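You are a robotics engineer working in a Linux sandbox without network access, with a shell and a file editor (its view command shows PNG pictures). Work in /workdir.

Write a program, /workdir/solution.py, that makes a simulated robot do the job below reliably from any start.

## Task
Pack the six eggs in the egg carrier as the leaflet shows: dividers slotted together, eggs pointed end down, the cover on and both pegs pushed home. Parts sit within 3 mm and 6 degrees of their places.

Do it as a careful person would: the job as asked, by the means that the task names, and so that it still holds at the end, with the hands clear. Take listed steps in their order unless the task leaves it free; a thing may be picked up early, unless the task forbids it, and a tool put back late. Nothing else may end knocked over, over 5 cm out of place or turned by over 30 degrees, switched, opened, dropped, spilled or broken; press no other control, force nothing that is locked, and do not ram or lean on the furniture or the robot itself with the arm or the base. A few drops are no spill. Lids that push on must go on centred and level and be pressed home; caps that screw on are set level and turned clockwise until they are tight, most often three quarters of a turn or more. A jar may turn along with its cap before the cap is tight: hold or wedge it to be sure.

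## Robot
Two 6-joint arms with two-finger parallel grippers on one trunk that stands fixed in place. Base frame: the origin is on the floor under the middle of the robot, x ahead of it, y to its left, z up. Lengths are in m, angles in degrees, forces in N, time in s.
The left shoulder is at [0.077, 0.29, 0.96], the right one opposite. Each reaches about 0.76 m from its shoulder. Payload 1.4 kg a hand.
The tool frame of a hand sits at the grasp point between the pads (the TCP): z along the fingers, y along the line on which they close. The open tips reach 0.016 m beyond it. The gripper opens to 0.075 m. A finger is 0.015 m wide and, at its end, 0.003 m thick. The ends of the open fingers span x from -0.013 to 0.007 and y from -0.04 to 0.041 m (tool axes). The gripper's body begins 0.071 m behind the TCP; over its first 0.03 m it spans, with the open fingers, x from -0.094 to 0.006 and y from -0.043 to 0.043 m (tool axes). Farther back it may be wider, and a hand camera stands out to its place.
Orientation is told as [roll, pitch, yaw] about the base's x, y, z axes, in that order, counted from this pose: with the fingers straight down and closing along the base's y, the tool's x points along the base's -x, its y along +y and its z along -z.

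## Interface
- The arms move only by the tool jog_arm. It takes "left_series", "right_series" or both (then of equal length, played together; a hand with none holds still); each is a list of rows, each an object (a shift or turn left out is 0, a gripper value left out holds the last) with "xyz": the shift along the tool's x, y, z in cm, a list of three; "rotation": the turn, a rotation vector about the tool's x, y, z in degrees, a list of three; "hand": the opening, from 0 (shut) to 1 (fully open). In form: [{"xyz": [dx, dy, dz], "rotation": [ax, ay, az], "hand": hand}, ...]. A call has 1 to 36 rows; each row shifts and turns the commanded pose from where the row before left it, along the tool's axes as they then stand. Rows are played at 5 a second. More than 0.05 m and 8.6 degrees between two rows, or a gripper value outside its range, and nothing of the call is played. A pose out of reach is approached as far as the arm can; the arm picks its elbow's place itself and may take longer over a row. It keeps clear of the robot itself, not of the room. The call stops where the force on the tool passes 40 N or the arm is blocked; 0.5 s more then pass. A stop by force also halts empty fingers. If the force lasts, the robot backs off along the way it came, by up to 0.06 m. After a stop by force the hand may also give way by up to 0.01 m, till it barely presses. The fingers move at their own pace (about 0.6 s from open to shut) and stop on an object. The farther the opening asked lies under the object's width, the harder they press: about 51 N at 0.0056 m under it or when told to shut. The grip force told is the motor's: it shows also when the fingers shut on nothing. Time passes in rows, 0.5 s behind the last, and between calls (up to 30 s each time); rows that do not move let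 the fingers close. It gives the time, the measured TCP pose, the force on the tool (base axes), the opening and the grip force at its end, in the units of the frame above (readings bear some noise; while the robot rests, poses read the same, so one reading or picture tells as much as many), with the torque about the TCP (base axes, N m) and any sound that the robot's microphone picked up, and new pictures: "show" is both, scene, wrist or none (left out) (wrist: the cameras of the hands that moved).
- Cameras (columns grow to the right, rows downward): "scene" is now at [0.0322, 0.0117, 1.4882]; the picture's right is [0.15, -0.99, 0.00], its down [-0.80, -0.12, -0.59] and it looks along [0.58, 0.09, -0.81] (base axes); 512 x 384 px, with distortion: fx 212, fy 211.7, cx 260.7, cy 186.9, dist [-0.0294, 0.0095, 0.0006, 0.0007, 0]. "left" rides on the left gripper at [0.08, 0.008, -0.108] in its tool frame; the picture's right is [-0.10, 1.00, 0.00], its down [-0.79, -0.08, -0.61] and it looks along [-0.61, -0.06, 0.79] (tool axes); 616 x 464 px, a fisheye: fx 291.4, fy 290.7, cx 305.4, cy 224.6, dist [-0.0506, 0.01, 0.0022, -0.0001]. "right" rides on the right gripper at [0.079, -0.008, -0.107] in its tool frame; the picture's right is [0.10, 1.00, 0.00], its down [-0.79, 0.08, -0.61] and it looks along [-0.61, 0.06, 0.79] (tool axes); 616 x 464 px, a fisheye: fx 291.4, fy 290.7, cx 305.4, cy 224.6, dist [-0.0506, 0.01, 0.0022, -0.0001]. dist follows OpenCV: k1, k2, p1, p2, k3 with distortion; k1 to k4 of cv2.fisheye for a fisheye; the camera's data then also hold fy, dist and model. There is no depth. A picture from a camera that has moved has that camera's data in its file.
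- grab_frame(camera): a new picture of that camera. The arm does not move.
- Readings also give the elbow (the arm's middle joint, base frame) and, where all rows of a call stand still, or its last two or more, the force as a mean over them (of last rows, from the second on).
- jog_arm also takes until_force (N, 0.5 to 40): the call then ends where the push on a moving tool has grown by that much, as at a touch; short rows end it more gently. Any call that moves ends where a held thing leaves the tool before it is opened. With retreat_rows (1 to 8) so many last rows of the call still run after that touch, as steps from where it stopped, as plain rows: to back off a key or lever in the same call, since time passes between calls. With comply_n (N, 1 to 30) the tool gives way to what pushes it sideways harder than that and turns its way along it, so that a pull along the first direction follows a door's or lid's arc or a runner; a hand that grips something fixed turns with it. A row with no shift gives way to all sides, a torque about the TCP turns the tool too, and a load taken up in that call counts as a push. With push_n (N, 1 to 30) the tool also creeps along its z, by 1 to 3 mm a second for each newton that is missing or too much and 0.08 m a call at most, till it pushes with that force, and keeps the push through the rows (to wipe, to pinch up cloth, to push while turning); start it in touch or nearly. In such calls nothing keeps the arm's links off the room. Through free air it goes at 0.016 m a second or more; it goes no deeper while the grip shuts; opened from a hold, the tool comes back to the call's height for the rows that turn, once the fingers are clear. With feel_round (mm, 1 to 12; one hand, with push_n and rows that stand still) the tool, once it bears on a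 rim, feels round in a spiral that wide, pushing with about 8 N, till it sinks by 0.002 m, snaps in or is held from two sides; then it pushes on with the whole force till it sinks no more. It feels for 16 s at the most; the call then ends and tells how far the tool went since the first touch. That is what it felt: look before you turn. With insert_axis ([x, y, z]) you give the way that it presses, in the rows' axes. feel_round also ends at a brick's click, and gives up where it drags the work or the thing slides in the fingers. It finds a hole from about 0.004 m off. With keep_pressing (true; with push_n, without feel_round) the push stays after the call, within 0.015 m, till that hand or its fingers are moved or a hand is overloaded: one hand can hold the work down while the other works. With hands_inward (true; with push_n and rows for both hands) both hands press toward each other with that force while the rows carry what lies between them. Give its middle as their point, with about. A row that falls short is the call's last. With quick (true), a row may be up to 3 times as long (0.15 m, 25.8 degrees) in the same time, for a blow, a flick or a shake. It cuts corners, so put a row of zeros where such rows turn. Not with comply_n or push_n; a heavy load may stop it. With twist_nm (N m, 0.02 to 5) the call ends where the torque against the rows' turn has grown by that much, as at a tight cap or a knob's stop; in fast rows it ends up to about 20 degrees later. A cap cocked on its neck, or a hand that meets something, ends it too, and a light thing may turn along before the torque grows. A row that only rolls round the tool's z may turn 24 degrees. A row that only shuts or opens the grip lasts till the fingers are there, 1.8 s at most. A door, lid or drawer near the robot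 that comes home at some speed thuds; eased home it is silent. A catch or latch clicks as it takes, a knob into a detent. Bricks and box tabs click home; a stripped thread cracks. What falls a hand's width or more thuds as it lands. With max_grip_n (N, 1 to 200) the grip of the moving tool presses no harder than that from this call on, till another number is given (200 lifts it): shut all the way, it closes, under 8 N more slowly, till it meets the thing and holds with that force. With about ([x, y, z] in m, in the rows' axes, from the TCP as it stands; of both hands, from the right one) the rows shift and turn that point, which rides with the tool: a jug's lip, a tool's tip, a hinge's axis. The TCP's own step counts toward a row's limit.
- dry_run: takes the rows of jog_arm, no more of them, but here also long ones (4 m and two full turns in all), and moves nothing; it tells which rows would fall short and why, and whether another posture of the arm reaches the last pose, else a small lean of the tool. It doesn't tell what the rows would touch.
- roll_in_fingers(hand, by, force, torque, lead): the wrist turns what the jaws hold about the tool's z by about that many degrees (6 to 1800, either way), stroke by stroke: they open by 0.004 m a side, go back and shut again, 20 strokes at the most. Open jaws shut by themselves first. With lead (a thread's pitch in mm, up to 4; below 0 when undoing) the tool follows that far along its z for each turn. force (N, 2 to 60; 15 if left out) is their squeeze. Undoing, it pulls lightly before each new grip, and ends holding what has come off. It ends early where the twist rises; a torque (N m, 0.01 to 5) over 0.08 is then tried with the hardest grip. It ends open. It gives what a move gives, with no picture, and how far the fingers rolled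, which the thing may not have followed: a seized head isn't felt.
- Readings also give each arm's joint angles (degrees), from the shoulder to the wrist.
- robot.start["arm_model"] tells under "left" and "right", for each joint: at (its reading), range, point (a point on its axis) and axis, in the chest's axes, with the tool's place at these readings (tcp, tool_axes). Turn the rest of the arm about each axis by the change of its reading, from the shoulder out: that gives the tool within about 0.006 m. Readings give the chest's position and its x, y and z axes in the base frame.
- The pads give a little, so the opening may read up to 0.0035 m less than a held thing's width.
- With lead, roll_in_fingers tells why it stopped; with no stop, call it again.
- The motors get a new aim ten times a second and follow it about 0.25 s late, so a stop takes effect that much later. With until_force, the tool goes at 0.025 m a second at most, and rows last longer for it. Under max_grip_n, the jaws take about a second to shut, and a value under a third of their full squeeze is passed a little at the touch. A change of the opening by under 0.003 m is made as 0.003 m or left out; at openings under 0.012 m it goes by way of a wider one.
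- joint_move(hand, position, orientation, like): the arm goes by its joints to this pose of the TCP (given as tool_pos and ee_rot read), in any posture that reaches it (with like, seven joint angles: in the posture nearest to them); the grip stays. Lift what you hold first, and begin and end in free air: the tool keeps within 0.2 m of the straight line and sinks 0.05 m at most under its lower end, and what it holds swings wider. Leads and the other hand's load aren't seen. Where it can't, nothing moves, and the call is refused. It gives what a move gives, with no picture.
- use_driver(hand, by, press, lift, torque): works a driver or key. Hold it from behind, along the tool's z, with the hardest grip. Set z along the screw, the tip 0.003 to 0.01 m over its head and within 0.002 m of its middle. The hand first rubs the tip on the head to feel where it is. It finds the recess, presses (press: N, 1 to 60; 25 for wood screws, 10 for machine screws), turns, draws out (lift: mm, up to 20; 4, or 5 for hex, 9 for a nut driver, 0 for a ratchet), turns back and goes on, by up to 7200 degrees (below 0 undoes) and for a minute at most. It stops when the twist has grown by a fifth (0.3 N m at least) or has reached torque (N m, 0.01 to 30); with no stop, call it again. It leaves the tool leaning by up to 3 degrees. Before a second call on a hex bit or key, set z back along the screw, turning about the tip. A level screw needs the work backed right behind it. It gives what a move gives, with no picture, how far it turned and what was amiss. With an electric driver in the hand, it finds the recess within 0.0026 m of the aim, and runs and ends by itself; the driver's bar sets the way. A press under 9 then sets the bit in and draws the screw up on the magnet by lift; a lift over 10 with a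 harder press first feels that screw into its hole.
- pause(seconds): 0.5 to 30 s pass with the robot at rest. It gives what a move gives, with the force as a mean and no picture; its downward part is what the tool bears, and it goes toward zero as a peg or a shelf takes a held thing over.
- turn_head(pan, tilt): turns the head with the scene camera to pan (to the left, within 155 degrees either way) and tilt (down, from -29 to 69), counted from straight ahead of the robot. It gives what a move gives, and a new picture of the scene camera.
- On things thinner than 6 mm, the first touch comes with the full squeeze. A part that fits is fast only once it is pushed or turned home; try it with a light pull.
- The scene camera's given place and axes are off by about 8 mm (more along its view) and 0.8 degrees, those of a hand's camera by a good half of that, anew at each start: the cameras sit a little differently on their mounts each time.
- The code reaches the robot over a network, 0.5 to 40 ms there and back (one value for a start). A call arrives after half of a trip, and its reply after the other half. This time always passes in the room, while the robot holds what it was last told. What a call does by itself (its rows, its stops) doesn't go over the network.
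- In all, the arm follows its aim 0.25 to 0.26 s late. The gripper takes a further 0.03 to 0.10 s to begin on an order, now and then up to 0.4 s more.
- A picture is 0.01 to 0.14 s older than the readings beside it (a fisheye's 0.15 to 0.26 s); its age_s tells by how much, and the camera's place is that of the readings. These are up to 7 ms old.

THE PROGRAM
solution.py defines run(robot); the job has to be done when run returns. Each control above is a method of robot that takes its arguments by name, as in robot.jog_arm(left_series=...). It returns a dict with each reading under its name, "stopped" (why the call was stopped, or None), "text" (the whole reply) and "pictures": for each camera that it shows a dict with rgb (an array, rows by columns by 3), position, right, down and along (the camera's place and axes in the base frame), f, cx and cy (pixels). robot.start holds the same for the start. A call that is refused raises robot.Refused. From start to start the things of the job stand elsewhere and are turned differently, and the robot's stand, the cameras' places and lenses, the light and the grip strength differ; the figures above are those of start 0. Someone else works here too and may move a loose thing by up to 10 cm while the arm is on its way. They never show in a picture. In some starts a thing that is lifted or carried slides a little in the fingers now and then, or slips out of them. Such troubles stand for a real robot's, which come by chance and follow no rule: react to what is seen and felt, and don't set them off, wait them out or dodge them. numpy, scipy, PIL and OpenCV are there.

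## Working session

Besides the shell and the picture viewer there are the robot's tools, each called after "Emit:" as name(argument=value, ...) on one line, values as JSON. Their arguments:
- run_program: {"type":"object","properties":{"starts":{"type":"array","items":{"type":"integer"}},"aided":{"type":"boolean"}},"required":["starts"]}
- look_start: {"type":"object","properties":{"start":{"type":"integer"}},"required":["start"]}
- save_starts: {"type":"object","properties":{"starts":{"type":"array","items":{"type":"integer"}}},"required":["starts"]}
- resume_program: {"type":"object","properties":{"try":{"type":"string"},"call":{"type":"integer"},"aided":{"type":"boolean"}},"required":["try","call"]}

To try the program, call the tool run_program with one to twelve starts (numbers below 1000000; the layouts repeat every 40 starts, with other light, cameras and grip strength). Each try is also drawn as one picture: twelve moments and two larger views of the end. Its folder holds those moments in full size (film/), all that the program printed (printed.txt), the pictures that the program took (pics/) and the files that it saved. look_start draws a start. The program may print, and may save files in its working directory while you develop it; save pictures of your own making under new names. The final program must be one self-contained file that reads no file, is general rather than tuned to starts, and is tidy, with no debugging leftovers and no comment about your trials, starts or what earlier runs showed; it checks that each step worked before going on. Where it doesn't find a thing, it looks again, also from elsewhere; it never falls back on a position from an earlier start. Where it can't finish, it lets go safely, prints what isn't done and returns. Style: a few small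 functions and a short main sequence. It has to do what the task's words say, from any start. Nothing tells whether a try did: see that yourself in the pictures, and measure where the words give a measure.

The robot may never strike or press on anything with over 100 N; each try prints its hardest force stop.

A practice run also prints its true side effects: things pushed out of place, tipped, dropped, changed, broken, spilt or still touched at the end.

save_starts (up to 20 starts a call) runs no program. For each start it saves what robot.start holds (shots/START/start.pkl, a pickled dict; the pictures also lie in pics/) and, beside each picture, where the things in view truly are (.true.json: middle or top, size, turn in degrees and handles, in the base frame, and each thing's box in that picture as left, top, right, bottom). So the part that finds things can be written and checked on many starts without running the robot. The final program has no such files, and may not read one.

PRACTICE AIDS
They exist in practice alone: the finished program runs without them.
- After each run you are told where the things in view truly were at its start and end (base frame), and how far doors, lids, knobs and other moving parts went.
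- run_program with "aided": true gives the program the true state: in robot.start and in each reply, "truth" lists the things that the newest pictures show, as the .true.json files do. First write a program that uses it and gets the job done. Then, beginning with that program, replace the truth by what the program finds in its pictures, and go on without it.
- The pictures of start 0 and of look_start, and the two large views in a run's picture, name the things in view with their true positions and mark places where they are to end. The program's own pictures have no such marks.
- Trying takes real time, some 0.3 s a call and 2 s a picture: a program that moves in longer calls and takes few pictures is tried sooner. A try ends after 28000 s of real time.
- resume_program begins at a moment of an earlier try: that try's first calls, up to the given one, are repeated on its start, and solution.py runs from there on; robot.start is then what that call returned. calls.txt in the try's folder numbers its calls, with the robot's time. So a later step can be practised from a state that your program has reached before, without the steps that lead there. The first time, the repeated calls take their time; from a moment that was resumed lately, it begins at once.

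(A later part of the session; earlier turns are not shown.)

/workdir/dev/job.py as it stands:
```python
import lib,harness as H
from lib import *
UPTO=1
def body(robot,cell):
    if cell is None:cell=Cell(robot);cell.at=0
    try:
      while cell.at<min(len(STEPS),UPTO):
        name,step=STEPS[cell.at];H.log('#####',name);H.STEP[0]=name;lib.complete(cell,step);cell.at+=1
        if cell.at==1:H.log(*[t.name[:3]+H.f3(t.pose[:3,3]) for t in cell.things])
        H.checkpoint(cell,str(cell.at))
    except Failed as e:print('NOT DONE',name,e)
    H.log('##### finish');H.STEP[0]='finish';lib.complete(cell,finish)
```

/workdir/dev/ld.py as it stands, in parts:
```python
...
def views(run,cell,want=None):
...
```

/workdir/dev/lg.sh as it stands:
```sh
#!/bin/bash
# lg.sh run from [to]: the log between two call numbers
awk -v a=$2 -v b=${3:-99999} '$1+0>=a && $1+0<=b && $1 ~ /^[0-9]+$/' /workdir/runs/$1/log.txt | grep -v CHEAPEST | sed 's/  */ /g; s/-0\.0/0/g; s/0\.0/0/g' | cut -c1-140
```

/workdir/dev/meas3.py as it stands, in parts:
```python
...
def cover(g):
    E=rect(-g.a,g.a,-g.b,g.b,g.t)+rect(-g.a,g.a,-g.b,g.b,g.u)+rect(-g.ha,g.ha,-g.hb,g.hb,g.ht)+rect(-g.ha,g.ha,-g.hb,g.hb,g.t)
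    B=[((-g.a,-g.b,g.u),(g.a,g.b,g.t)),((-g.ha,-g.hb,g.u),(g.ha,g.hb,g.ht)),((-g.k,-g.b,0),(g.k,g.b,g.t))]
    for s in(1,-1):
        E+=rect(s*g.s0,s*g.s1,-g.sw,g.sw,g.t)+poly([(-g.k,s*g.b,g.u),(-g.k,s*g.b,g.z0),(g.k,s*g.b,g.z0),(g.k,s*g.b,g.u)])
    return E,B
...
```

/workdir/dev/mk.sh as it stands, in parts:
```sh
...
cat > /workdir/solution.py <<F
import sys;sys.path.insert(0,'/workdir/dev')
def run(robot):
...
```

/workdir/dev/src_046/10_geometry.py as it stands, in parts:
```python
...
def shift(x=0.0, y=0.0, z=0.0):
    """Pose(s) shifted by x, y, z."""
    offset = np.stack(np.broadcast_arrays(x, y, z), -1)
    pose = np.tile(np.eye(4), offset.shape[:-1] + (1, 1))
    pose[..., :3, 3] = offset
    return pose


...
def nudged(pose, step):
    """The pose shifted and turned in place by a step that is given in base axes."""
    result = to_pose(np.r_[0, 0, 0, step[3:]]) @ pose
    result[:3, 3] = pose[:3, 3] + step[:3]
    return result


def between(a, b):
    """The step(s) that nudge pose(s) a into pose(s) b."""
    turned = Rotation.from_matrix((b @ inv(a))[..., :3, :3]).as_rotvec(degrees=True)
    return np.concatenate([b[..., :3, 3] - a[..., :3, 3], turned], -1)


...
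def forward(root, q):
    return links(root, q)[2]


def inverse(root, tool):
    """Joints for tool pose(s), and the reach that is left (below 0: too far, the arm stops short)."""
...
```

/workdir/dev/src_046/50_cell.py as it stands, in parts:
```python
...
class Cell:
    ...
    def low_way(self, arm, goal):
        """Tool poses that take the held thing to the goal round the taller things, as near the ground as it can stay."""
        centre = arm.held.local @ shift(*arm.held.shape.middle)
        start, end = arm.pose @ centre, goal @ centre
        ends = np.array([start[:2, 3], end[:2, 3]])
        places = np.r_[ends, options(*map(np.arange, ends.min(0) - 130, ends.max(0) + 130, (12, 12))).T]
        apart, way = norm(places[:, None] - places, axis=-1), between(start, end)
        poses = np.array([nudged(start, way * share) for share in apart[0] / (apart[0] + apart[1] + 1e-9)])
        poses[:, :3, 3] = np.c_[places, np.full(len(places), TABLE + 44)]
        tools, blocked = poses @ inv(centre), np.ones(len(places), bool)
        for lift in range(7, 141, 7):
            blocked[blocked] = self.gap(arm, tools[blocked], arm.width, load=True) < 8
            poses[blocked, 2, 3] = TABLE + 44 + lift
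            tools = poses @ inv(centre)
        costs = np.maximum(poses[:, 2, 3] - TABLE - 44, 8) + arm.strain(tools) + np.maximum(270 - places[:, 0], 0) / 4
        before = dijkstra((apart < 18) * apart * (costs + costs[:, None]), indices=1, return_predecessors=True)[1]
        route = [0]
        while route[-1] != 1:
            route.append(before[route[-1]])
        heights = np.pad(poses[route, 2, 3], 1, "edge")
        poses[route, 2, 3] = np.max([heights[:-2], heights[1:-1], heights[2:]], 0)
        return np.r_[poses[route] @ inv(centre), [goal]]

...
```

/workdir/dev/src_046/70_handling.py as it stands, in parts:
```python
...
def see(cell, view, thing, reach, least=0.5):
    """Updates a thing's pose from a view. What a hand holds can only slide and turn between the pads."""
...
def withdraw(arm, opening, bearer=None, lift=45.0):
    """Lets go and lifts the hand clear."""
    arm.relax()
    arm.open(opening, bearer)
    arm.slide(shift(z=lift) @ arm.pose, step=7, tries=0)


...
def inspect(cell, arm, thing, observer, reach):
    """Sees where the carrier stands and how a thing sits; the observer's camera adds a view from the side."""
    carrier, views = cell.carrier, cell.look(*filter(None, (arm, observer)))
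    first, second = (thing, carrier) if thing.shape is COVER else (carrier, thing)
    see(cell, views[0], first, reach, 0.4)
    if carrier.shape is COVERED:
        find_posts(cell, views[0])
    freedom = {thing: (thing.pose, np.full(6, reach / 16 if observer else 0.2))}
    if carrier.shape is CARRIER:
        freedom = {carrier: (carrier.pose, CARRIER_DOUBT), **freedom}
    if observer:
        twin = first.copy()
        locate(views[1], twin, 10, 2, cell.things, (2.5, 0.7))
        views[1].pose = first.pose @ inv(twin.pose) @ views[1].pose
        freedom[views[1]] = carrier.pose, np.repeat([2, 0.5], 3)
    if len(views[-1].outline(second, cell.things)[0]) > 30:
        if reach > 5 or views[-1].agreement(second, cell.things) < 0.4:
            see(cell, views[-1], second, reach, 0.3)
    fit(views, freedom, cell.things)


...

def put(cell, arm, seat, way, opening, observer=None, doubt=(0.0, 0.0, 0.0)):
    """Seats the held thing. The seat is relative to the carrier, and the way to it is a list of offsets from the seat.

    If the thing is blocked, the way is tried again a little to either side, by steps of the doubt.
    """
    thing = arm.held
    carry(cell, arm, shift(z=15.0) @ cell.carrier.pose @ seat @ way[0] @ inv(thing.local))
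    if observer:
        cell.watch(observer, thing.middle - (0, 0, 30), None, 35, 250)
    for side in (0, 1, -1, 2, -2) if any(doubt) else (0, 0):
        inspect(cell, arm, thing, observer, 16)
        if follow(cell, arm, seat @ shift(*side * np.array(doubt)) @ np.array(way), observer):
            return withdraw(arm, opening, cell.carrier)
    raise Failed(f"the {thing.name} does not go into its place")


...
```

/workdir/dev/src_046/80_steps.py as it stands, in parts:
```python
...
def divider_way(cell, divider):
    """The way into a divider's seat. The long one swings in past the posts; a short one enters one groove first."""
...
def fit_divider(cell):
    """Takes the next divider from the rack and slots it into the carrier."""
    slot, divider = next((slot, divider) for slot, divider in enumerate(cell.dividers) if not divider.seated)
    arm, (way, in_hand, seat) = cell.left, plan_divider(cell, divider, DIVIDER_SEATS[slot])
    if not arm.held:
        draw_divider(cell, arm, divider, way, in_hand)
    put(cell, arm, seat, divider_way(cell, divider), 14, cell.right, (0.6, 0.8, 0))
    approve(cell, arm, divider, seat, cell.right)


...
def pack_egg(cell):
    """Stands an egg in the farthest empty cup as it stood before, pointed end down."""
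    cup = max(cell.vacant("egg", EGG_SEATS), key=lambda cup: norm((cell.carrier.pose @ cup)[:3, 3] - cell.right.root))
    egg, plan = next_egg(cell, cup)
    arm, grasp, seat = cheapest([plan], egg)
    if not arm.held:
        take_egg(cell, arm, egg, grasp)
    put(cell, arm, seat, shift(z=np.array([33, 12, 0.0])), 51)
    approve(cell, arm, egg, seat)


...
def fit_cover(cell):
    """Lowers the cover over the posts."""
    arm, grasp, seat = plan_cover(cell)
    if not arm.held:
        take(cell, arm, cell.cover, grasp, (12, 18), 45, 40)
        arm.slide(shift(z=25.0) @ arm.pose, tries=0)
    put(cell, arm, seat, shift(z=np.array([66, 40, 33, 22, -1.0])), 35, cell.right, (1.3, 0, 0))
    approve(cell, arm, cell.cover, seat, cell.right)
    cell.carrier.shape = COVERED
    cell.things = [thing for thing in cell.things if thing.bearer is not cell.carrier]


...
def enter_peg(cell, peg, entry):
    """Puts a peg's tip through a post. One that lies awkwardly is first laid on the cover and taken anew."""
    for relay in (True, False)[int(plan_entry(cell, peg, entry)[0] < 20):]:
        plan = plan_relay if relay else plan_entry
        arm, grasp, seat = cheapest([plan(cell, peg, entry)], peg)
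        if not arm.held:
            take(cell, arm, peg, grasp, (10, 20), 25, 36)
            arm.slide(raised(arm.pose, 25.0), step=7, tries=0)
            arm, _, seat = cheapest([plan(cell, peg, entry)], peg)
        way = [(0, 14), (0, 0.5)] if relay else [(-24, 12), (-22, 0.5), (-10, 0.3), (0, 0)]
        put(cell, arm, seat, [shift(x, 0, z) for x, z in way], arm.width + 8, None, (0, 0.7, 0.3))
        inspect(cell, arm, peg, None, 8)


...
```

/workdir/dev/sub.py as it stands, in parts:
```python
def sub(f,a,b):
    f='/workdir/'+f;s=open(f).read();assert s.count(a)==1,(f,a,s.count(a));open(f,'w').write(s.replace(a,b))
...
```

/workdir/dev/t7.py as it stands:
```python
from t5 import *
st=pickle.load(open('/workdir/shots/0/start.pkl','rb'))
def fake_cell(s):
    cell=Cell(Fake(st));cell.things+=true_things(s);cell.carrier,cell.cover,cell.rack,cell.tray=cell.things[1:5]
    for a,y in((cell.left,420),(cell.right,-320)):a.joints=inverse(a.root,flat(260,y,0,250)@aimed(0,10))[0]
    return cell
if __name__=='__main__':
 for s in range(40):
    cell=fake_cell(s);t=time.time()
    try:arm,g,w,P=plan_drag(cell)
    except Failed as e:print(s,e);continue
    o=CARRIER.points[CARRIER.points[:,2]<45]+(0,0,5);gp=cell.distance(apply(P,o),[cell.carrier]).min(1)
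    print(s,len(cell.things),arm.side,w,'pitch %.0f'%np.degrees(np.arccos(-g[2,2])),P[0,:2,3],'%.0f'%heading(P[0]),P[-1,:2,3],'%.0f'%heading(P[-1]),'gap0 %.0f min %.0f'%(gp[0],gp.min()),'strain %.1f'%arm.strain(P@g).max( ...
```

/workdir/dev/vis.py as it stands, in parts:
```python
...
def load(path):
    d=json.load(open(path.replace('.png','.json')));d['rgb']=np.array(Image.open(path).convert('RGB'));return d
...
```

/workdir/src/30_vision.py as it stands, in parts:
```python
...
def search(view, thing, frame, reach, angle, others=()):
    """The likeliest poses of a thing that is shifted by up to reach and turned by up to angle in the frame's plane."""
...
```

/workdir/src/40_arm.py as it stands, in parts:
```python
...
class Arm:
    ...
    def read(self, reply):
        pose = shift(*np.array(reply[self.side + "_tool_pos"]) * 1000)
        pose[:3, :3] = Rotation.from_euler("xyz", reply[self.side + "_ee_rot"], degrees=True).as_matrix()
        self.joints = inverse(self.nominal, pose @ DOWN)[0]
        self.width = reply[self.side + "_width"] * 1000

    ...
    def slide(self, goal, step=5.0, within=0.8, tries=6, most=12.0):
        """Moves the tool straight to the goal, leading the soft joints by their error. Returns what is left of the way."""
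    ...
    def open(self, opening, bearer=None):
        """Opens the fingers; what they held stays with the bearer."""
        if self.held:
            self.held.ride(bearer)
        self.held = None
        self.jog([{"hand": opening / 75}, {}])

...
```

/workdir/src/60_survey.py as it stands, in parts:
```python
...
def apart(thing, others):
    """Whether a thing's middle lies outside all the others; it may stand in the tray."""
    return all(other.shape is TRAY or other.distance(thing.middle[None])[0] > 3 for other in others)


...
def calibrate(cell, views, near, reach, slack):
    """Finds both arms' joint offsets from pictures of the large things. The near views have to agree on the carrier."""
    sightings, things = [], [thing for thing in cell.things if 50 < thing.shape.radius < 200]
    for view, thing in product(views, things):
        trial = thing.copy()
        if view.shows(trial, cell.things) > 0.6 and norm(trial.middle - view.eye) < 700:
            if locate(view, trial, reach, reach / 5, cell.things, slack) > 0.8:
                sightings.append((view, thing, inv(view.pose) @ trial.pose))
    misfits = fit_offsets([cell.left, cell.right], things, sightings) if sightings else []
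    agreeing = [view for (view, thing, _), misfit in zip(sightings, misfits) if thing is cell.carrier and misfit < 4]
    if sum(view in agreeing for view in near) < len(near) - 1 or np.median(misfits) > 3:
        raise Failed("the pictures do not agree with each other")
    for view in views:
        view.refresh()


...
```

```bash
cd /workdir; sed -i 's/thing is cell.carrier and misfit < 4\]/thing is cell.carrier and misfit < 7]/; s/np.median(misfits) > 3/np.median(misfits) > 4/' src/60_survey.py; dev/lg.sh 045_start26 1144 1440 | grep -v ' see ' | cut -c1-125
```

```text
1144 => cover [0.1 -0.8 43.8] ypr [-179.9 -0.1 -0.3] F [0.2 -0.1 -1.9]
1144 CHECKPOINT 13
1144 ##### peg 1 of 2
1144 APPROACH peg
1145 travel l [260 420 990] q [ 29. -8. 109. 70. -4. -29.]
1146 travel r [546.6 -237.1 814.1] q [ 10. 44. 80. 34. -13. -32.]
1156 slide r 8 calls way [6.1 -4.3 -33.8] err [0.9 -0.4 -0.7 -0.1 -0.2 -0.1] lead [1.3 -2.0 -1.7]
1164 slide r 6 calls way [2.8 -0.9 -19.8] err [0.3 -0.1 0.6 0.1 -0.1 0.2] lead [0.1 -1.1 -2.0]
1168 shut r 17.3
1172 slide r 4 calls way [-4.6 1.8 24.0] err [0.6 -1.1 0.1 0.1 -0.4 0.1] lead [1.0 1.1 3.9]
1172 PUT
1173 carry r 1 calls err [0.5 0.7 1.3 0.3 -0.1 0]
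1175 => peg [132.8 0.2 109.5] ypr [179.4 0.6 0.6] grip [7.4 15.9 25.5] F [0.6 0.3 1.1]
1182 slide r 7 calls way [-0.4 -2.5 -19.7] err [-0.4 0 -0.3 0.1 0 0] lead [1.9 -0.3 2.6]
1184 => peg [134.2 -0.6 89.9] ypr [-179.7 0 0.4] grip [7.4 15.8 25.5] F [-0.8 -0.1 -1.3]
1189 slide r 5 calls way [0.3 1.2 -11.5] err [0.2 0.2 0.5 -0.3 -0.1 0.2] lead [-0.2 -1.2 -0.6]
1191 => peg [133.9 1.1 78.9] ypr [180 0.3 -0.2] grip [7.3 15.9 25.5] F [0.6 0.2 1.6]
1195 slide r 4 calls way [-1.2 12.7 -0.6] err [0.2 -0.3 0.4 0 0 -0.1] lead [-0.9 -0.6 -0.6]
1197 => peg [121.7 0.5 78.9] ypr [179.8 0.1 0] grip [7.3 15.8 25.5] F [0.3 -1.4 -0.4]
1206 slide r 9 calls way [-0.6 10.7 -0.9] err [0.1 -2.4 1.0 -0.9 0.1 0] lead [-1.9 8.0 -5.5]
1208 => peg [115.3 0.8 79.3] ypr [179.9 1.2 0] grip [7.3 15.8 25.5] F [-0.6 -3.4 3.8]
1211 slide r 2 calls way [-1.3 -4.9 -1.7] err [1.8 3.1 0.9 0.5 -0.8 -0.2] lead [-2.3 -2.9 -1.2]
1215 slide r 4 calls way [-1.6 -15.1 -0.8] err [1.1 2.8 0.6 0.6 -0.1 0.1] lead [-5.0 -10.5 -2.2]
1218 slide r 3 calls way [-1.0 -4.9 10.8] err [-3.3 -5.0 -2.5 -0.8 0.6 0] lead [1.2 -1.4 4.2]
1220 => peg [137.6 -5.9 86.9] ypr [-179.6 0.4 0.8] grip [7.3 15.9 25.2] F [0.3 -0.3 -0.3]
1228 slide r 8 calls way [4.7 2.5 3.3] err [0.6 0 0.1 0 -0.2 -0.1] lead [1.0 -2.1 1.9]
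1230 => peg [135.2 -1.0 90.4] ypr [179.7 -0.1 -0.2] grip [7.4 15.9 25.2] F [0.6 0.4 -0.4]
1236 slide r 6 calls way [0.4 2.3 -11.6] err [-0.3 0.2 0 0.1 0.1 -0.2] lead [1.5 -1.3 0.3]
1238 => peg [133.5 0.3 78.8] ypr [179.8 -0.1 0] grip [7.4 15.9 25.2] F [-1.2 -0.6 0.2]
1243 slide r 5 calls way [-1.1 12.6 -0.1] err [0.1 -0.3 0.3 -0.3 0 0] lead [1.3 -0.3 -0.1]
1245 => peg [122.1 0.4 79.2] ypr [179.9 0.4 0.1] grip [7.3 15.9 25.2] F [-0.8 -2.1 -0.1]
1254 slide r 9 calls way [-1.3 10.9 -0.9] err [0.4 -2.2 1.1 -0.9 0 0.1] lead [-2.8 8.0 -5.2]
1256 => peg [115.3 0.5 79.4] ypr [179.8 1.2 -0.1] grip [7.4 15.8 25.3] F [-0.7 -4.0 3.3]
1259 slide r 2 calls way [-1.9 -5.3 -1.6] err [1.8 4.2 1.1 0.5 -1.0 -0.1] lead [-2.4 -3.6 -1.3]
1263 slide r 4 calls way [-1.6 -16.2 -1.0] err [0.9 1.8 0.7 0.3 -0.3 0.3] lead [-5.3 -10.1 -2.0]
1266 slide r 3 calls way [-0.8 -3.9 10.8] err [-3.2 -3.2 -1.7 -0.6 0.7 0] lead [1.4 -2.7 4.6]
1268 => peg [136.3 -6.9 88.1] ypr [-179.7 0.2 0.8] grip [7.5 15.9 24.9] F [-0.3 -0.2 -0.2]
1274 slide r 6 calls way [7.1 1.4 1.5] err [0.3 0.2 -0.5 -0.2 0 -0.1] lead [1.1 -1.8 1.0]
1276 => peg [135.1 1.6 89.4] ypr [180 0.2 0.1] grip [7.6 15.9 24.9] F [-0.5 -1.3 -0.4]
1285 slide r 9 calls way [-1.0 2.0 -11.2] err [0.2 0.6 0.3 0 -0.2 -0.3] lead [-3.5 -4.0 -3.3]
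1287 => peg [133.2 2.0 79.2] ypr [179.5 0 -0.3] grip [7.5 15.9 24.9] F [-0.7 -1.6 2.5]
1297 slide r 10 calls way [-1.2 12.2 -1.1] err [0.4 0.3 1.0 0 -0.2 -0.1] lead [-5.4 0.4 -8.0]
1299 => peg [121.4 2.1 79.0] ypr [179.9 0.2 -0.2] grip [7.5 15.9 24.9] F [-0.8 -3.6 4.1]
1308 slide r 9 calls way [-1.4 10.3 -1.3] err [0.7 -2.4 1.8 -0.9 -0.9 0] lead [-8.0 8.0 -8.0]
1310 => peg [115.5 1.9 79.5] ypr [179.8 1.2 -0.8] grip [7.5 15.9 24.9] F [0.2 -3.3 6.1]
1313 slide r 2 calls way [-1.7 -4.2 -2.6] err [2.9 2.4 2.1 0.3 -0.8 0] lead [-2.7 -2.7 -2.1]
1316 slide r 3 calls way [-2.6 -14.4 -2.0] err [1.4 3.3 1.3 0.9 -0.2 0] lead [-5.5 -11.1 -3.5]
1319 slide r 3 calls way [-1.3 -5.4 10.2] err [-2.8 -4.0 -2.8 -0.9 0.8 -0.1] lead [0.8 -3.3 3.7]
1321 => peg [136.3 -5.0 85.0] ypr [-179.9 0.3 0.9] grip [7.1 16.0 25.3] F [0.5 0.8 -1.2]
1329 slide r 8 calls way [3.2 1.2 5.4] err [0.8 0.6 0.3 0.1 -0.4 0] lead [0.2 -1.7 2.5]
1331 => peg [134.6 0.6 91.4] ypr [180 -0.2 -0.3] grip [7.2 16.0 25.3] F [0.8 0.8 0.4]
1336 slide r 5 calls way [-2.0 1.7 -12.2] err [-0.4 0.4 -0.1 -0.1 -0.1 0] lead [-0.1 -1.7 0.3]
1338 => peg [132.7 -1.3 79.0] ypr [-180 0.1 -0.2] grip [7.1 16.1 25.2] F [-0.7 -0.6 0.4]
1347 slide r 9 calls way [-0.2 11.7 -0.1] err [1.0 1.6 0.2 0.1 -0.2 0.1] lead [-4.4 -1.8 -0.3]
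1349 => peg [120.6 0.8 78.8] ypr [179.9 0 -0.3] grip [7.2 16.0 25.2] F [1.2 0.1 0.4]
1358 slide r 9 calls way [-2.2 9.5 -0.1] err [0.8 -2.6 0.5 -1.0 -0.7 -0.1] lead [-8.0 8.0 -3.0]
1360 => peg [115.3 0.6 79.3] ypr [179.8 1.2 -0.7] grip [7.2 16.0 25.3] F [1.2 -2.8 2.4]
1363 slide r 2 calls way [-3.0 -4.7 -1.1] err [3.9 2.9 0.3 0.6 -0.8 -0.4] lead [-3.6 -3.4 -0.6]
1367 slide r 4 calls way [-3.7 -14.9 -0.2] err [-0.7 0.8 0 0.1 -0.4 0.1] lead [-5.8 -8.1 -0.6]
1370 slide r 3 calls way [0.8 -2.9 11.5] err [-1.3 -1.4 0 -0.4 0.2 0.3] lead [0.7 -1.5 4.0]
1372 => peg [133.0 -6.1 90.5] ypr [-179.3 0 0.5] grip [7.5 16.1 24.7] F [1.4 1.2 0]
1380 slide r 8 calls way [7.1 -1.9 -1.2] err [0.7 0.7 0.2 0 0 -0.2] lead [0.7 -1.7 2.0]
1382 => peg [134.8 2.6 90] ypr [179.8 -0.1 0.1] grip [7.5 16.0 24.7] F [-0.3 -0.4 0]
1392 slide r 10 calls way [-1.2 1.8 -12.1] err [0.2 0.3 1.3 0 -0.1 0] lead [-1.9 -1.1 -6.1]
1394 => peg [133.7 3.1 79.0] ypr [179.7 0 -0.3] grip [7.5 16.0 24.7] F [-0.8 -1.0 3.4]
1404 slide r 10 calls way [-1.7 12.6 -1.3] err [0.5 1.8 1.0 0.5 -0.3 0] lead [-4.7 -5.5 -8.0]
1406 => peg [118.0 1.0 78.9] ypr [-179.9 -0.5 -0.3] grip [7.5 16.0 24.7] F [0.8 0.4 5.3]
1414 slide r 8 calls way [0.5 7.3 -1.4] err [-0.6 -2.1 1.8 -1.0 0.3 0] lead [-0.7 8.0 -8.0]
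1416 => peg [115.5 1.9 79.5] ypr [179.8 1.2 0.3] grip [7.5 16.0 24.7] F [-1.8 -4.7 6.9]
1419 slide r 2 calls way [-1.1 -5.0 -2.8] err [2.1 3.0 2.1 0.2 -0.3 -0.2] lead [-2.1 -2.7 -2.1]
1423 slide r 4 calls way [-1.9 -15.0 -2.0] err [2.0 4.3 1.5 1.2 -0.3 0.1] lead [-5.6 -12.0 -4.3]
1426 slide r 3 calls way [-1.9 -6.4 10] err [-4.9 -6.6 -4.3 -1.6 1.1 0] lead [1.4 -4.3 3.9]
1426 FAILED in put : the peg does not go into its place
1426 RECOVER
1427 shut r 17.3
1434 slide r 6 calls way [-7.3 0.4 38.6] err [0.2 -0.4 0.1 0 0.1 -0.1] lead [1.6 -0.1 5.9]
1434 PUT
1435 carry r 1 calls err [-0.4 1.7 0.2 0.1 -0.3 -0.1]
1437 => peg [130.2 -2.2 104.0] ypr [-179.8 -0.4 -0.2] grip [7.2 16.2 25.2] F [0.1 0.2 1.1]
```

```bash
cd /workdir; python3 - <<'E'
import glob,re
for r in sorted(glob.glob('runs/04[45]*')):
    L=open(r+'/log.txt').read().split('\n');out=[]
    for i,l in enumerate(L):
        m=re.search(r'=> peg \[(.*?)\] ypr \[(.*?)\] grip \[(.*?)\] F \[(.*?)\]',l)
        if m:
            p,y,g,F=[[float(x) for x in s.split()] for s in m.groups()]
            if 105<abs(p[0])<117 and p[2]<85:
                k=[j for j in range(i-4,i) if 'slide' in L[j]][-1];lead=re.search(r'lead \[(.*?)\]',L[k]).group(1).split()
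                out.append('x%.0f z%.1f p%.1f L%s F%.0f%s'%(abs(p[0]),p[2],y[1],lead[2],F[2],'L' if abs(g[1])>10 else 'A'))
    print(r[9:],' | '.join(out[:6]))
E
dev/lg.sh 045_start28 480 570 | cut -c1-150; dev/lg.sh 045_start22 840 880
```

```text
start16 x110 z79.5 p-0.1 L-8.0 F3A | x115 z79.5 p0.8 L-8.0 F8L | x114 z79.2 p0.5 L-5.0 F6L
start17 x115 z79.0 p1.2 L-7.0 F4L | x115 z80.0 p1.1 L-8.0 F6L | x110 z79.8 p0.1 L-8.0 F7L | x115 z78.4 p0.8 L-2.2 F3L
start20 
start21 x115 z78.1 p0.7 L-3.8 F3A | x112 z77.1 p-0.1 L1.5 F-2A
start6 x110 z79.1 p-0.1 L-8.0 F4A | x112 z80.2 p0.2 L-8.0 F4A
start20 x112 z78.6 p0.3 L-7.3 F5L | x116 z78.7 p0.8 L-8.0 F4L | x110 z78.3 p-0.0 L-3.6 F2L
start22 x111 z77.8 p0.4 L-1.6 F-1A | x113 z79.0 p1.0 L-8.0 F7A
start23 x110 z78.7 p-0.0 L-5.5 F1L | x109 z78.0 p-0.4 L-4.5 F0L
start24 x116 z79.4 p-0.1 L2.8 F-0A | x111 z79.2 p-0.2 L-1.2 F-1A | x116 z78.4 p1.0 L-8.0 F5L | x116 z79.3 p1.2 L-8.0 F6L | x116 z78.6 p1.3 L-8.0 F6L | x116 z78.4 p1.5 L-4.1 F2L
start25 x112 z78.6 p0.1 L-1.9 F0L | x109 z78.8 p-0.5 L-2.8 F1L
start26 x115 z79.3 p1.2 L-5.5 F4L | x115 z79.4 p1.2 L-5.2 F3L | x116 z79.5 p1.2 L-8.0 F6L | x115 z79.3 p1.2 L-3.0 F2L | x116 z79.5 p1.2 L-8.0 F7L | x115 z79.3 p1.0 L-7.6 F7L
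start27 x116 z78.4 p1.5 L-2.9 F-0L | x115 z78.8 p1.7 L-8.0 F1L | x110 z79.4 p-0.2 L-0.8 F1L | x112 z77.8 p-0.1 L-0.2 F1A
start28 x113 z79.2 p1.3 L-8.0 F1L | x109 z77.8 p-0.2 L-8.0 F2L
start29 
start30 x114 z77.5 p0.6 L0.0 F2A | x115 z79.5 p1.0 L-8.0 F7A | x116 z79.6 p1.3 L-8.0 F8A | x114 z79.4 p0.6 L-4.8 F4A
 509 RECOVER
 510 shut r 42.3
 517 slide r 6 calls way [5.6 5.2 38.5] err [6.1 4.4 -0.5 1.5 -1.4 0.3] lead [-2.5 -1.9 3.1]
 517 PUT
 537 RECOVER
 538 shut r 42.3
 545 slide r 6 calls way [8.4 0.6 38.1] err [5.5 5.4 1.7 1.2 -1.4 0.2] lead [-3.8 -5.8 -1.1]
 545 PUT
 558 RECOVER
 559 shut r 42.3
 566 slide r 6 calls way [9.4 -2.9 37.4] err [-0.4 0.4 0.3 0 0 -0.2] lead [1.5 0.7 0.2]
 566 PUT_BACK
 841 see r carrier 0.91 moved [-0.6 0.1 0 0.2 -0.1 0.2]
 841 => egg [0.3 30 18.4] ypr [-7.7 0.3 0.2] grip [10.8 0.2 40.2] F [-1.0 -1.4 0.1]
 851 slide r 10 calls way [-1.2 -0.4 -12.4] err [0.8 1.0 0 0.3 -0.2 0] lead [-1.8 -4.7 -1.9]
 853 see r carrier 0.91 moved [-0.6 0.4 0.2 0.1 0 0]
 853 => egg [0.9 29.7 5.9] ypr [-7.5 -0.2 -0.1] grip [10.8 0.2 40.2] F [-0.8 0.4 -0.4]
 862 slide r 7 calls way [0 0 45.0] err [0.8 -1.2 0 -0.1 0.1 -0.1] lead [-0.5 1.8 4.0]
 862 APPROVE egg
 864 see r carrier 0.88 moved [0.2 0.4 0.1 -0.2 0.2 -0.1]
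 864 see r egg 0.84 moved [-1.3 -1.1 -0.3 0 -0.1 0]
 864 => egg [-0.1 30.3 6.3] ypr [-7.5 -0.3 -0.2] F [0.8 2.2 0.6]
 864 CHECKPOINT 9
 864 ##### egg 5 of 6
 864 APPROACH egg
 865 travel r [260 -320 990] q [ -5. -19. 117. 68. 0. 7.]
 866 FAILED in travel : the left arm was stopped: it can go no farther
 866 RECOVER
 866 APPROACH egg
 867 FAILED in travel : the left arm was stopped: it can go no farther
 867 RECOVER
 867 APPROACH egg
 868 travel l [260 420 990] q [ 27. -5. 108. 72. -5. -27.]
 869 travel r [243.3 -241.7 834.9] q [ 14. -17. 153. 30. 19. 62.]
 871 see r egg 0.75 moved [-2.5 4.6 1.4 0.6 0.7 -0.5]
 877 slide r 6 calls way [-1.5 10.4 -26.8] err [-1.2 0.3 -1.3 0.2 0.1 -0.1] lead [-0.9 0.3 -1.1]
 879 see r egg 0.67 moved [-0.4 -0.4 0.1 0 0 0]
```

```bash
cd /workdir; cat > dev/oor.py <<'E'
import pickle,sys,glob,numpy as np
for r in sorted(glob.glob('/workdir/runs/'+sys.argv[1])):
    try:st,log=pickle.load(open(r+'/rec.pkl','rb'))
    except Exception:continue
    for i,(n,k,d) in enumerate(log):
        o=[x for x in d if 'out of reach' in x]
        if o or d.get('stopped'):
            s='left' if 'left_series' in k else 'right'
            print(r[14:],i+1,len(k[s+'_series']),d.get('stopped'),[(x,d[x]) for x in o],np.round(d[s+'_tool_pos'],3),d[s+'_joint angles'],'before',log[i-1][2].get(s+'_joint angles'),'other',d[('right' if s=='left' else 'left')+'_tool_pos'])
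E
python3 dev/oor.py '04[45]*' | cut -c1-420; dev/lg.sh 045_start28 440 509 | cut -c1-150;  dev/lg.sh 045_start22 760 830 | grep -E 'travel|carry|###'
```

```text
045_start20 1124 26 stopped in row 9 (left hand): the held thing left the tool; the commanded pose is now the measured one [] [0.414 0.328 0.925] [2.8, 20.3, 0.0, 93.4, 68.0, 90.6, -88.0] before [3.0, 28.8, 0.0, 107.6, 44.8, 90.7, -87.8] other [0.2595, -0.3199, 0.9911]
045_start22 866 30 None [('left hand out of reach, approached as far as the arm can', 'row 25 (row 25: the arm would meet the other arm; short by 0.015 m and 1.0 degrees)')] [ 0.287 -0.174  0.874] [64.3, 57.9, 0.0, 42.2, 62.5, 89.3, -1.5] before [-27.7, -5.3, 0.0, 107.3, 72.9, 85.2, -27.1] other [0.2605, -0.3199, 0.9902]
045_start22 867 4 None [('left hand out of reach, approached as far as the arm can', 'row 1 (row 1: the arm would meet the other arm; short by 0.009 m and 0.0 degrees)')] [ 0.286 -0.175  0.873] [64.4, 58.3, 0.0, 41.6, 62.7, 89.3, -1.4] before [64.3, 57.9, 0.0, 42.2, 62.5, 89.3, -1.5] other [0.2605, -0.3199, 0.9902]
045_start28 509 17 None [('right hand out of reach, approached as far as the arm can', 'row 1 (row 1: joint 6 at its end (1 is at the shoulder); short by 0.001 m and 4.0 degrees)')] [ 0.336 -0.029  0.839] [38.1, 44.9, 0.0, 76.4, 78.7, 88.7, 117.3] before [38.3, 45.0, 0.0, 75.7, 78.7, 88.7, 114.0] other [0.2597, 0.414, 0.987]
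045_start28 537 17 None [('right hand out of reach, approached as far as the arm can', 'row 1 (row 1: joint 6 at its end (1 is at the shoulder); short by 0.002 m and 4.0 degrees)')] [0.32  0.029 0.846] [39.6, 49.1, 0.0, 71.0, 78.6, 72.5, 117.3] before [39.8, 49.4, 0.0, 70.2, 78.6, 72.7, 114.4] other [0.2596, 0.4141, 0.9869]
045_start28 558 17 None [('right hand out of reach, approached as far as the arm can', 'row 1 (row 1: joint 6 at its end (1 is at the shoulder); short by 0.001 m and 4.0 degrees)')] [0.331 0.047 0.853] [37.6, 49.8, 0.0, 71.1, 74.9, 63.3, 117.4] before [37.8, 50.2, 0.0, 70.3, 74.9, 63.4, 114.6] other [0.2596, 0.4141, 0.9869]
 440 travel r [339.3 -165.2 832.6] q [ 29. 12. 125. 34. -18. -71.]
 442 see r egg 0.74 moved [-3.0 -1.1 2.9 0.1 -1.0 -0.1]
 448 slide r 6 calls way [0.5 -5.3 -26.9] err [-0.2 0.4 0.2 -0.1 0.1 -0.1] lead [2.2 -0.4 -2.8]
 450 see r egg 0.67 moved [-0.4 -0.6 0.5 0 0 0]
 461 slide r 11 calls way [3.0 -3.9 -20.9] err [-0.2 0 0.3 -0.2 0.2 -0.1] lead [2.2 0.3 -0.1]
 463 see r egg 0.66 moved [0.1 0.2 -0.3 -0.1 0 0]
 465 shut r 42.3
 468 slide r 3 calls way [0 0 18.0] err [-1.0 -0.5 -0.9 -0.1 0.3 0] lead [3.1 1.3 2.4]
 468 PUT
 509 RECOVER
 774 ##### egg 4 of 6
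 775 travel l [260 420 990] q [ 28. -5. 107. 73. -5. -27.]
 776 travel r [310 -142.0 835.5] q [ 38. 9. 128. 32. -21. -71.]
 820 carry r 22 calls err [-1.3 -0.4 -4.9 -0.3 0.3 0.3] lo [-2.2 -1.6 -4.9] hi [1.7 1.2 2.4]
```

```bash
cd /workdir; grep -B7 'FAILED.*egg is not where' runs/04[45]*/log.txt | grep -E 'see r egg|=> egg|FAILED' | sed 's/runs.04._//; s/log.txt//; s/  */ /g' | cut -c1-150; grep -h 'FAILED' runs/04[45]*/log.txt | sed 's/^ *[0-9]* *//' | sort | uniq -c
```

```text
start6/-1063 => egg [-61.9 32.2 48.4] ypr [-135.1 0.1 -0.8] grip [9.4 0.2 40.6] F [0.1 -0.8 -1.6]
start6/-1074 => egg [-61.9 32.1 38.7] ypr [-134.9 0.1 0.0] grip [9.4 0.2 40.6] F [-0.1 -0.6 -0.9]
start6/-1082 see r egg 0.23 moved [-1.2 0.9 0.3 -0.0 0.1 0.0]
start6/:1082 FAILED in inspect : the egg is not where it was
start27/-1015 => egg [63.0 -33.0 51.3] ypr [-22.3 -0.8 0.2] grip [10.9 -0.1 40.0] F [1.1 0.6 0.3]
start27/-1027 => egg [60.3 -31.3 39.7] ypr [-22.4 0.2 -0.1] grip [10.9 -0.1 40.0] F [-0.9 -0.1 -0.6]
start27/-1041 see r egg 0.25 moved [-0.1 0.2 0.2 0.0 -0.0 0.0]
start27/:1041 FAILED in inspect : the egg is not where it was
start27/-1058 => egg [61.7 -30.6 56.5] ypr [-22.4 -0.1 0.0] grip [11.1 -0.2 39.8] F [0.1 1.1 0.3]
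start27/-1071 => egg [62.7 -29.1 38.9] ypr [-22.7 0.0 0.1] grip [11.1 -0.1 39.8] F [0.4 0.3 -0.9]
start27/-1080 see r egg 0.25 moved [0.2 -0.1 -0.1 -0.0 -0.0 0.0]
start27/:1080 FAILED in inspect : the egg is not where it was
start28/-1019 => egg [61.6 31.7 6.3] ypr [-179.9 -0.2 -0.0] grip [9.1 -0.3 40.8] F [-0.1 -0.9 -0.4]
start28/-1030 see r egg 0.20 moved [-0.1 -0.7 -0.2 -0.0 -0.0 0.0]
start28/:1030 FAILED in inspect : the egg is not where it was
      1 FAILED in approach : the peg is not where it was
      4 FAILED in inspect : the egg is not where it was
      2 FAILED in put : the divider does not go into its place
      3 FAILED in put : the peg does not go into its place
      2 FAILED in travel : the left arm was stopped: it can go no farther
```

```bash
cd /workdir; python3 - <<'E'
import sys;sys.path.insert(0,'/workdir/dev')
from sub import *
sub('src/70_handling.py','''def put(cell, arm, seat, way, opening, observer=None, doubt=(0.0, 0.0, 0.0)):
    """Seats the held thing. The seat is relative to the carrier, and the way to it is a list of offsets from the seat.
''','''def put(cell, arm, seat, way, observer=None, doubt=(0.0, 0.0, 0.0)):
    """Brings the held thing to a seat, which is relative to the carrier. The way is a list of offsets from the seat.
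''')
sub('src/70_handling.py','''            return withdraw(arm, opening, cell.carrier)
''','''            return
''')
sub('src/70_handling.py','see(cell, views[-1], second, reach, 0.3)','see(cell, views[-1], second, reach, 0.3 if reach > 5 else 0.15)')
sub('src/80_steps.py','''divider_way(cell, divider), 14, cell.right, (0.6, 0.8, 0))
''','''divider_way(cell, divider), cell.right, (0.6, 0.8, 0))
    withdraw(arm, 14, cell.carrier)
''')
sub('src/80_steps.py','''np.array([33, 12, 0.0])), 51)
''','''np.array([33, 12, 0.0])))
    withdraw(arm, 51, cell.carrier)
''')
sub('src/80_steps.py','''    put(cell, arm, seat, shift(z=np.array([66, 40, 33, 22, -1.0])), 35, cell.right, (1.3, 0, 0))
''','''    put(cell, arm, seat, shift(z=np.array([66, 40, 33, 24.0])), cell.right, (1.3, 0, 0))
    arm.slide(shift(z=(cell.carrier.pose @ seat - cell.cover.pose)[2, 3] - 1) @ arm.pose, step=2.5, tries=0, most=6)
    withdraw(arm, 35, cell.carrier)
''')
sub('src/80_steps.py','''"""Lowers the cover over the posts."""''','''"""Lowers the cover over the posts. Once on them it just sinks, since a jerk would make the eggs lean."""''')
sub('src/80_steps.py','''[(-24, 12), (-22, 0.5), (-10, 0.3), (0, 0)]
        put(cell, arm, seat, [shift(x, 0, z) for x, z in way], arm.width + 8, None, (0, 0.7, 0.3))
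''','''[(-24, 12), (-22, 2.3), (-10, 2.3), (0, 2.3)]
        put(cell, arm, seat, [shift(x, 0, z) for x, z in way], None, (0, 0.7, 0.4))
        withdraw(arm, arm.width + 8, cell.carrier)
''')
sub('src/50_cell.py','''        start, end = arm.pose @ centre, goal @ centre
        ends = np.array([start[:2, 3], end[:2, 3]])
''','''        ends, (first, last) = (np.array([arm.pose, goal]) @ centre)[:, :2, 3], inverse(arm.root, np.array([arm.pose, goal]))[0]
''')
sub('src/50_cell.py','''        apart, way = norm(places[:, None] - places, axis=-1), between(start, end)
        poses = np.array([nudged(start, way * share) for share in apart[0] / (apart[0] + apart[1] + 1e-9)])
''','''        apart = norm(places[:, None] - places, axis=-1)
        poses = forward(arm.root, first + np.outer(apart[0] / (apart[0] + apart[1] + 1e-9), last - first)) @ centre
''')
sub('src/50_cell.py','''        ends, (first, last) = (np.array([arm.pose, goal]) @ centre)[:, :2, 3], inverse(arm.root, np.array([arm.pose, goal]))[0]
''','''        tools = np.array([arm.pose, goal])
        ends, (first, last) = (tools @ centre)[:, :2, 3], inverse(arm.root, tools)[0]
''')
E
cat dev/p2.py; cp dev/job_full.py dev/job.py; dev/mk.sh
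```

```text
"""p2.py layouts: low ways of the eggs, without the robot"""
from t7 import *
ims=[]
for s in map(int,sys.argv[1:]):
    cell=fake_cell(s);C=cell.carrier;cell.wall=cell.tray.middle[1]-350;cell.rack.shape=RACK;r=[];t0=time.time()
    C.pose=plan_drag(cell)[3][-1]
    for (shape,_),seat in zip(RACK_SLOTS,DIVIDER_SEATS):cell.things.append(Thing('divider',shape,seat,C))
    im=np.full((420,560,3),255,np.uint8);px=lambda p:(int(280-(p[1]+60)*.8),int(420-(p[0]-130)*.8))
    for t in cell.things:
        for p in apply(t.pose,t.shape.points[::1 if t.shape is not EGG else 20]):cv2.circle(im,px(p),0,(120,120,120))
    for n in range(6):
        cup=max(cell.vacant("egg",EGG_SEATS),key=lambda cup:norm((C.pose@cup)[:3,3]-cell.right.root))
        e,(c,arm,g,seat)=next_egg(cell,cup);q=arm.joints
        arm.joints=inverse(arm.root,e.pose@g)[0];arm.hold(e,38);arm.width=42;arm.joints=inverse(arm.root,shift(z=18.)@arm.pose)[0]
        t1=time.time();W=cell.low_way(arm,shift(z=48.)@C.pose@seat@g);t1=time.time()-t1;tip=(W@e.local)[:,:3,3]-(0,0,TABLE)
        d=norm(np.diff(tip,axis=0),axis=1);r.append('%s n%d L%.0f hi%.0f z%.0f g%.0f s%.0f %.0fs'%(arm.side[0],len(W),d.sum(),d[tip[1:,2]>30].sum(),tip[:,2].max(),cell.gap(arm,W,42,load=True).min(),arm.strain(W).max(),t1))
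        for a,b in zip(tip,tip[1:]):cv2.line(im,px(a),px(b),(255,0,0) if b[2]>30 else (0,150,0),1)
        arm.held=None;arm.joints=q;arm.width=75;e.bearer,e.local,e.seated=C,seat,True
    print(s,*r,sep=' | ',flush=True);ims.append(im)
sheet(ims,2)
```

```bash
cd /workdir; python3 dev/p2.py 28 3 2>&1 | tail -5
```

```text
28 | r n29 L399 hi182 z57 g8 s4 8s | r n29 L389 hi282 z57 g9 s1 13s | r n21 L283 hi127 z57 g11 s1 7s | r n23 L309 hi121 z57 g10 s1 6s | r n30 L438 hi188 z57 g8 s1 9s | r n40 L563 hi132 z57 g10 s1 11s
3 | r n30 L432 hi173 z58 g9 s4 11s | r n31 L446 hi211 z57 g13 s1 12s | r n33 L494 hi134 z57 g10 s1 12s | r n23 L305 hi118 z57 g8 s1 6s | r n34 L489 hi185 z58 g8 s1 10s | r n36 L484 hi129 z57 g9 s1 9s
```

Emit:
run_program(starts=[1,2,3,4], aided=true)

```text
start 1: the program ran to its end; ended at 1628 s after 1696 calls; force stops 0; side effects: none; picture: runs/047_start1/film.png
truly, at the start (base frame, m): egg carrier middle [0.532, 0.185, 0.791], turned -123.0 degrees; long divider middle [0.51, 0.49, 0.76], turned -90.0 degrees; short divider middle [0.56, 0.49, 0.76], turned -90.0 degrees; short divider middle [0.61, 0.49, 0.76], turned -90.0 degrees; brown egg middle [0.347, -0.025, 0.774], turned -90.0 degrees; brown egg middle [0.534, -0.038, 0.768], turned 23.0 degrees; brown egg middle [0.347, -0.1, 0.774], turned -90.0 degrees; brown egg middle [0.422, -0.1, 0.774], turned -90.0 degrees; brown egg middle [0.412, -0.253, 0.768], turned -151.0 degrees; brown egg middle [0.422, -0.175, 0.774], turned -90.0 degrees; carrier cover middle [0.389, 0.484, 0.768], turned 80.0 degrees; locking peg middle [0.617, -0.01, 0.75], turned 119.0 degrees; locking peg middle [0.517, -0.19, 0.75], turned -58.0 degrees
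truly, at the end (base frame, m): egg carrier middle [0.34, 0.142, 0.791], turned -90.0 degrees; brown egg middle [0.309, 0.08, 0.774], turned -54.0 degrees; carrier cover middle [0.339, 0.144, 0.812], turned -90.0 degrees; locking peg middle [0.339, 0.239, 0.828], turned 90.0 degrees; locking peg middle [0.34, 0.046, 0.828], turned -90.0 degrees
cpu 208

start 2: the program ran to its end; ended at 1557 s after 1613 calls; force stops 0; side effects: none; picture: runs/047_start2/film.png
truly, at the start (base frame, m): egg carrier middle [0.479, 0.166, 0.791], turned -172.0 degrees; long divider middle [0.46, 0.44, 0.76], turned -90.0 degrees; short divider middle [0.51, 0.44, 0.76], turned -90.0 degrees; short divider middle [0.56, 0.44, 0.76], turned -90.0 degrees; brown egg middle [0.297, -0.075, 0.774], turned -90.0 degrees; brown egg middle [0.517, 0.012, 0.768], turned 145.0 degrees; brown egg middle [0.297, -0.15, 0.774], turned -90.0 degrees; brown egg middle [0.372, -0.15, 0.774], turned -90.0 degrees; brown egg middle [0.297, -0.225, 0.774], turned -90.0 degrees; brown egg middle [0.372, -0.225, 0.774], turned -90.0 degrees; carrier cover middle [0.319, 0.429, 0.768], turned -111.0 degrees; locking peg middle [0.496, -0.078, 0.75], turned 77.0 degrees; locking peg middle [0.475, -0.248, 0.75], turned -75.0 degrees; leaflet middle [0.742, 0.047, 0.873], turned -98.0 degrees
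truly, at the end (base frame, m): egg carrier middle [0.337, 0.09, 0.791], turned 91.0 degrees; carrier cover middle [0.336, 0.09, 0.812], turned 91.0 degrees; locking peg middle [0.336, 0.186, 0.828], turned 91.0 degrees; locking peg middle [0.338, -0.006, 0.828], turned -89.0 degrees
cpu 204

start 3: the program ran to its end; ended at 1532 s after 1579 calls; force stops 0; side effects: none; picture: runs/047_start3/film.png
truly, at the start (base frame, m): egg carrier middle [0.399, -0.029, 0.791], turned -21.0 degrees; long divider middle [0.46, 0.29, 0.76], turned -90.0 degrees; short divider middle [0.51, 0.29, 0.76], turned -90.0 degrees; short divider middle [0.56, 0.29, 0.76], turned -90.0 degrees; brown egg middle [0.297, -0.225, 0.774], turned -90.0 degrees; brown egg middle [0.372, -0.225, 0.774], turned -90.0 degrees; brown egg middle [0.297, -0.3, 0.774], turned -90.0 degrees; brown egg middle [0.372, -0.3, 0.774], turned -90.0 degrees; brown egg middle [0.297, -0.375, 0.774], turned -90.0 degrees; brown egg middle [0.372, -0.375, 0.774], turned -90.0 degrees; carrier cover middle [0.315, 0.404, 0.768], turned -104.0 degrees; locking peg middle [0.587, -0.15, 0.75], turned 50.0 degrees; locking peg middle [0.448, -0.393, 0.75], turned -95.0 degrees
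truly, at the end (base frame, m): egg carrier middle [0.334, 0.0, 0.791], turned -90.0 degrees; carrier cover middle [0.333, -0.001, 0.812], turned 90.0 degrees; locking peg middle [0.335, 0.096, 0.828], turned 90.0 degrees; locking peg middle [0.333, -0.098, 0.828], turned -90.0 degrees
cpu 190

start 4: the program ran to its end; ended at 1577 s after 1625 calls; force stops 0; side effects: none; picture: runs/047_start4/film.png
truly, at the start (base frame, m): egg carrier middle [0.553, 0.156, 0.791], turned -52.0 degrees; long divider middle [0.56, 0.44, 0.76], turned -90.0 degrees; short divider middle [0.61, 0.44, 0.76], turned -90.0 degrees; short divider middle [0.66, 0.44, 0.76], turned -90.0 degrees; brown egg middle [0.397, -0.075, 0.774], turned -90.0 degrees; brown egg middle [0.472, -0.075, 0.774], turned -90.0 degrees; brown egg middle [0.397, -0.15, 0.774], turned -90.0 degrees; brown egg middle [0.472, -0.15, 0.774], turned -90.0 degrees; brown egg middle [0.397, -0.225, 0.774], turned -90.0 degrees; brown egg middle [0.472, -0.225, 0.774], turned -90.0 degrees; carrier cover middle [0.411, 0.432, 0.768], turned 85.0 degrees; locking peg middle [0.653, -0.041, 0.75], turned -86.0 degrees; locking peg middle [0.614, -0.177, 0.75], turned -70.0 degrees
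truly, at the end (base frame, m): egg carrier middle [0.337, 0.093, 0.791], turned -90.0 degrees; carrier cover middle [0.336, 0.093, 0.812], turned -90.0 degrees; locking peg middle [0.336, 0.189, 0.828], turned 90.0 degrees; locking peg middle [0.337, -0.004, 0.828], turned -89.0 degrees
983 egg 5 of 6 / inspect : the egg is not where it was
cpu 234
```

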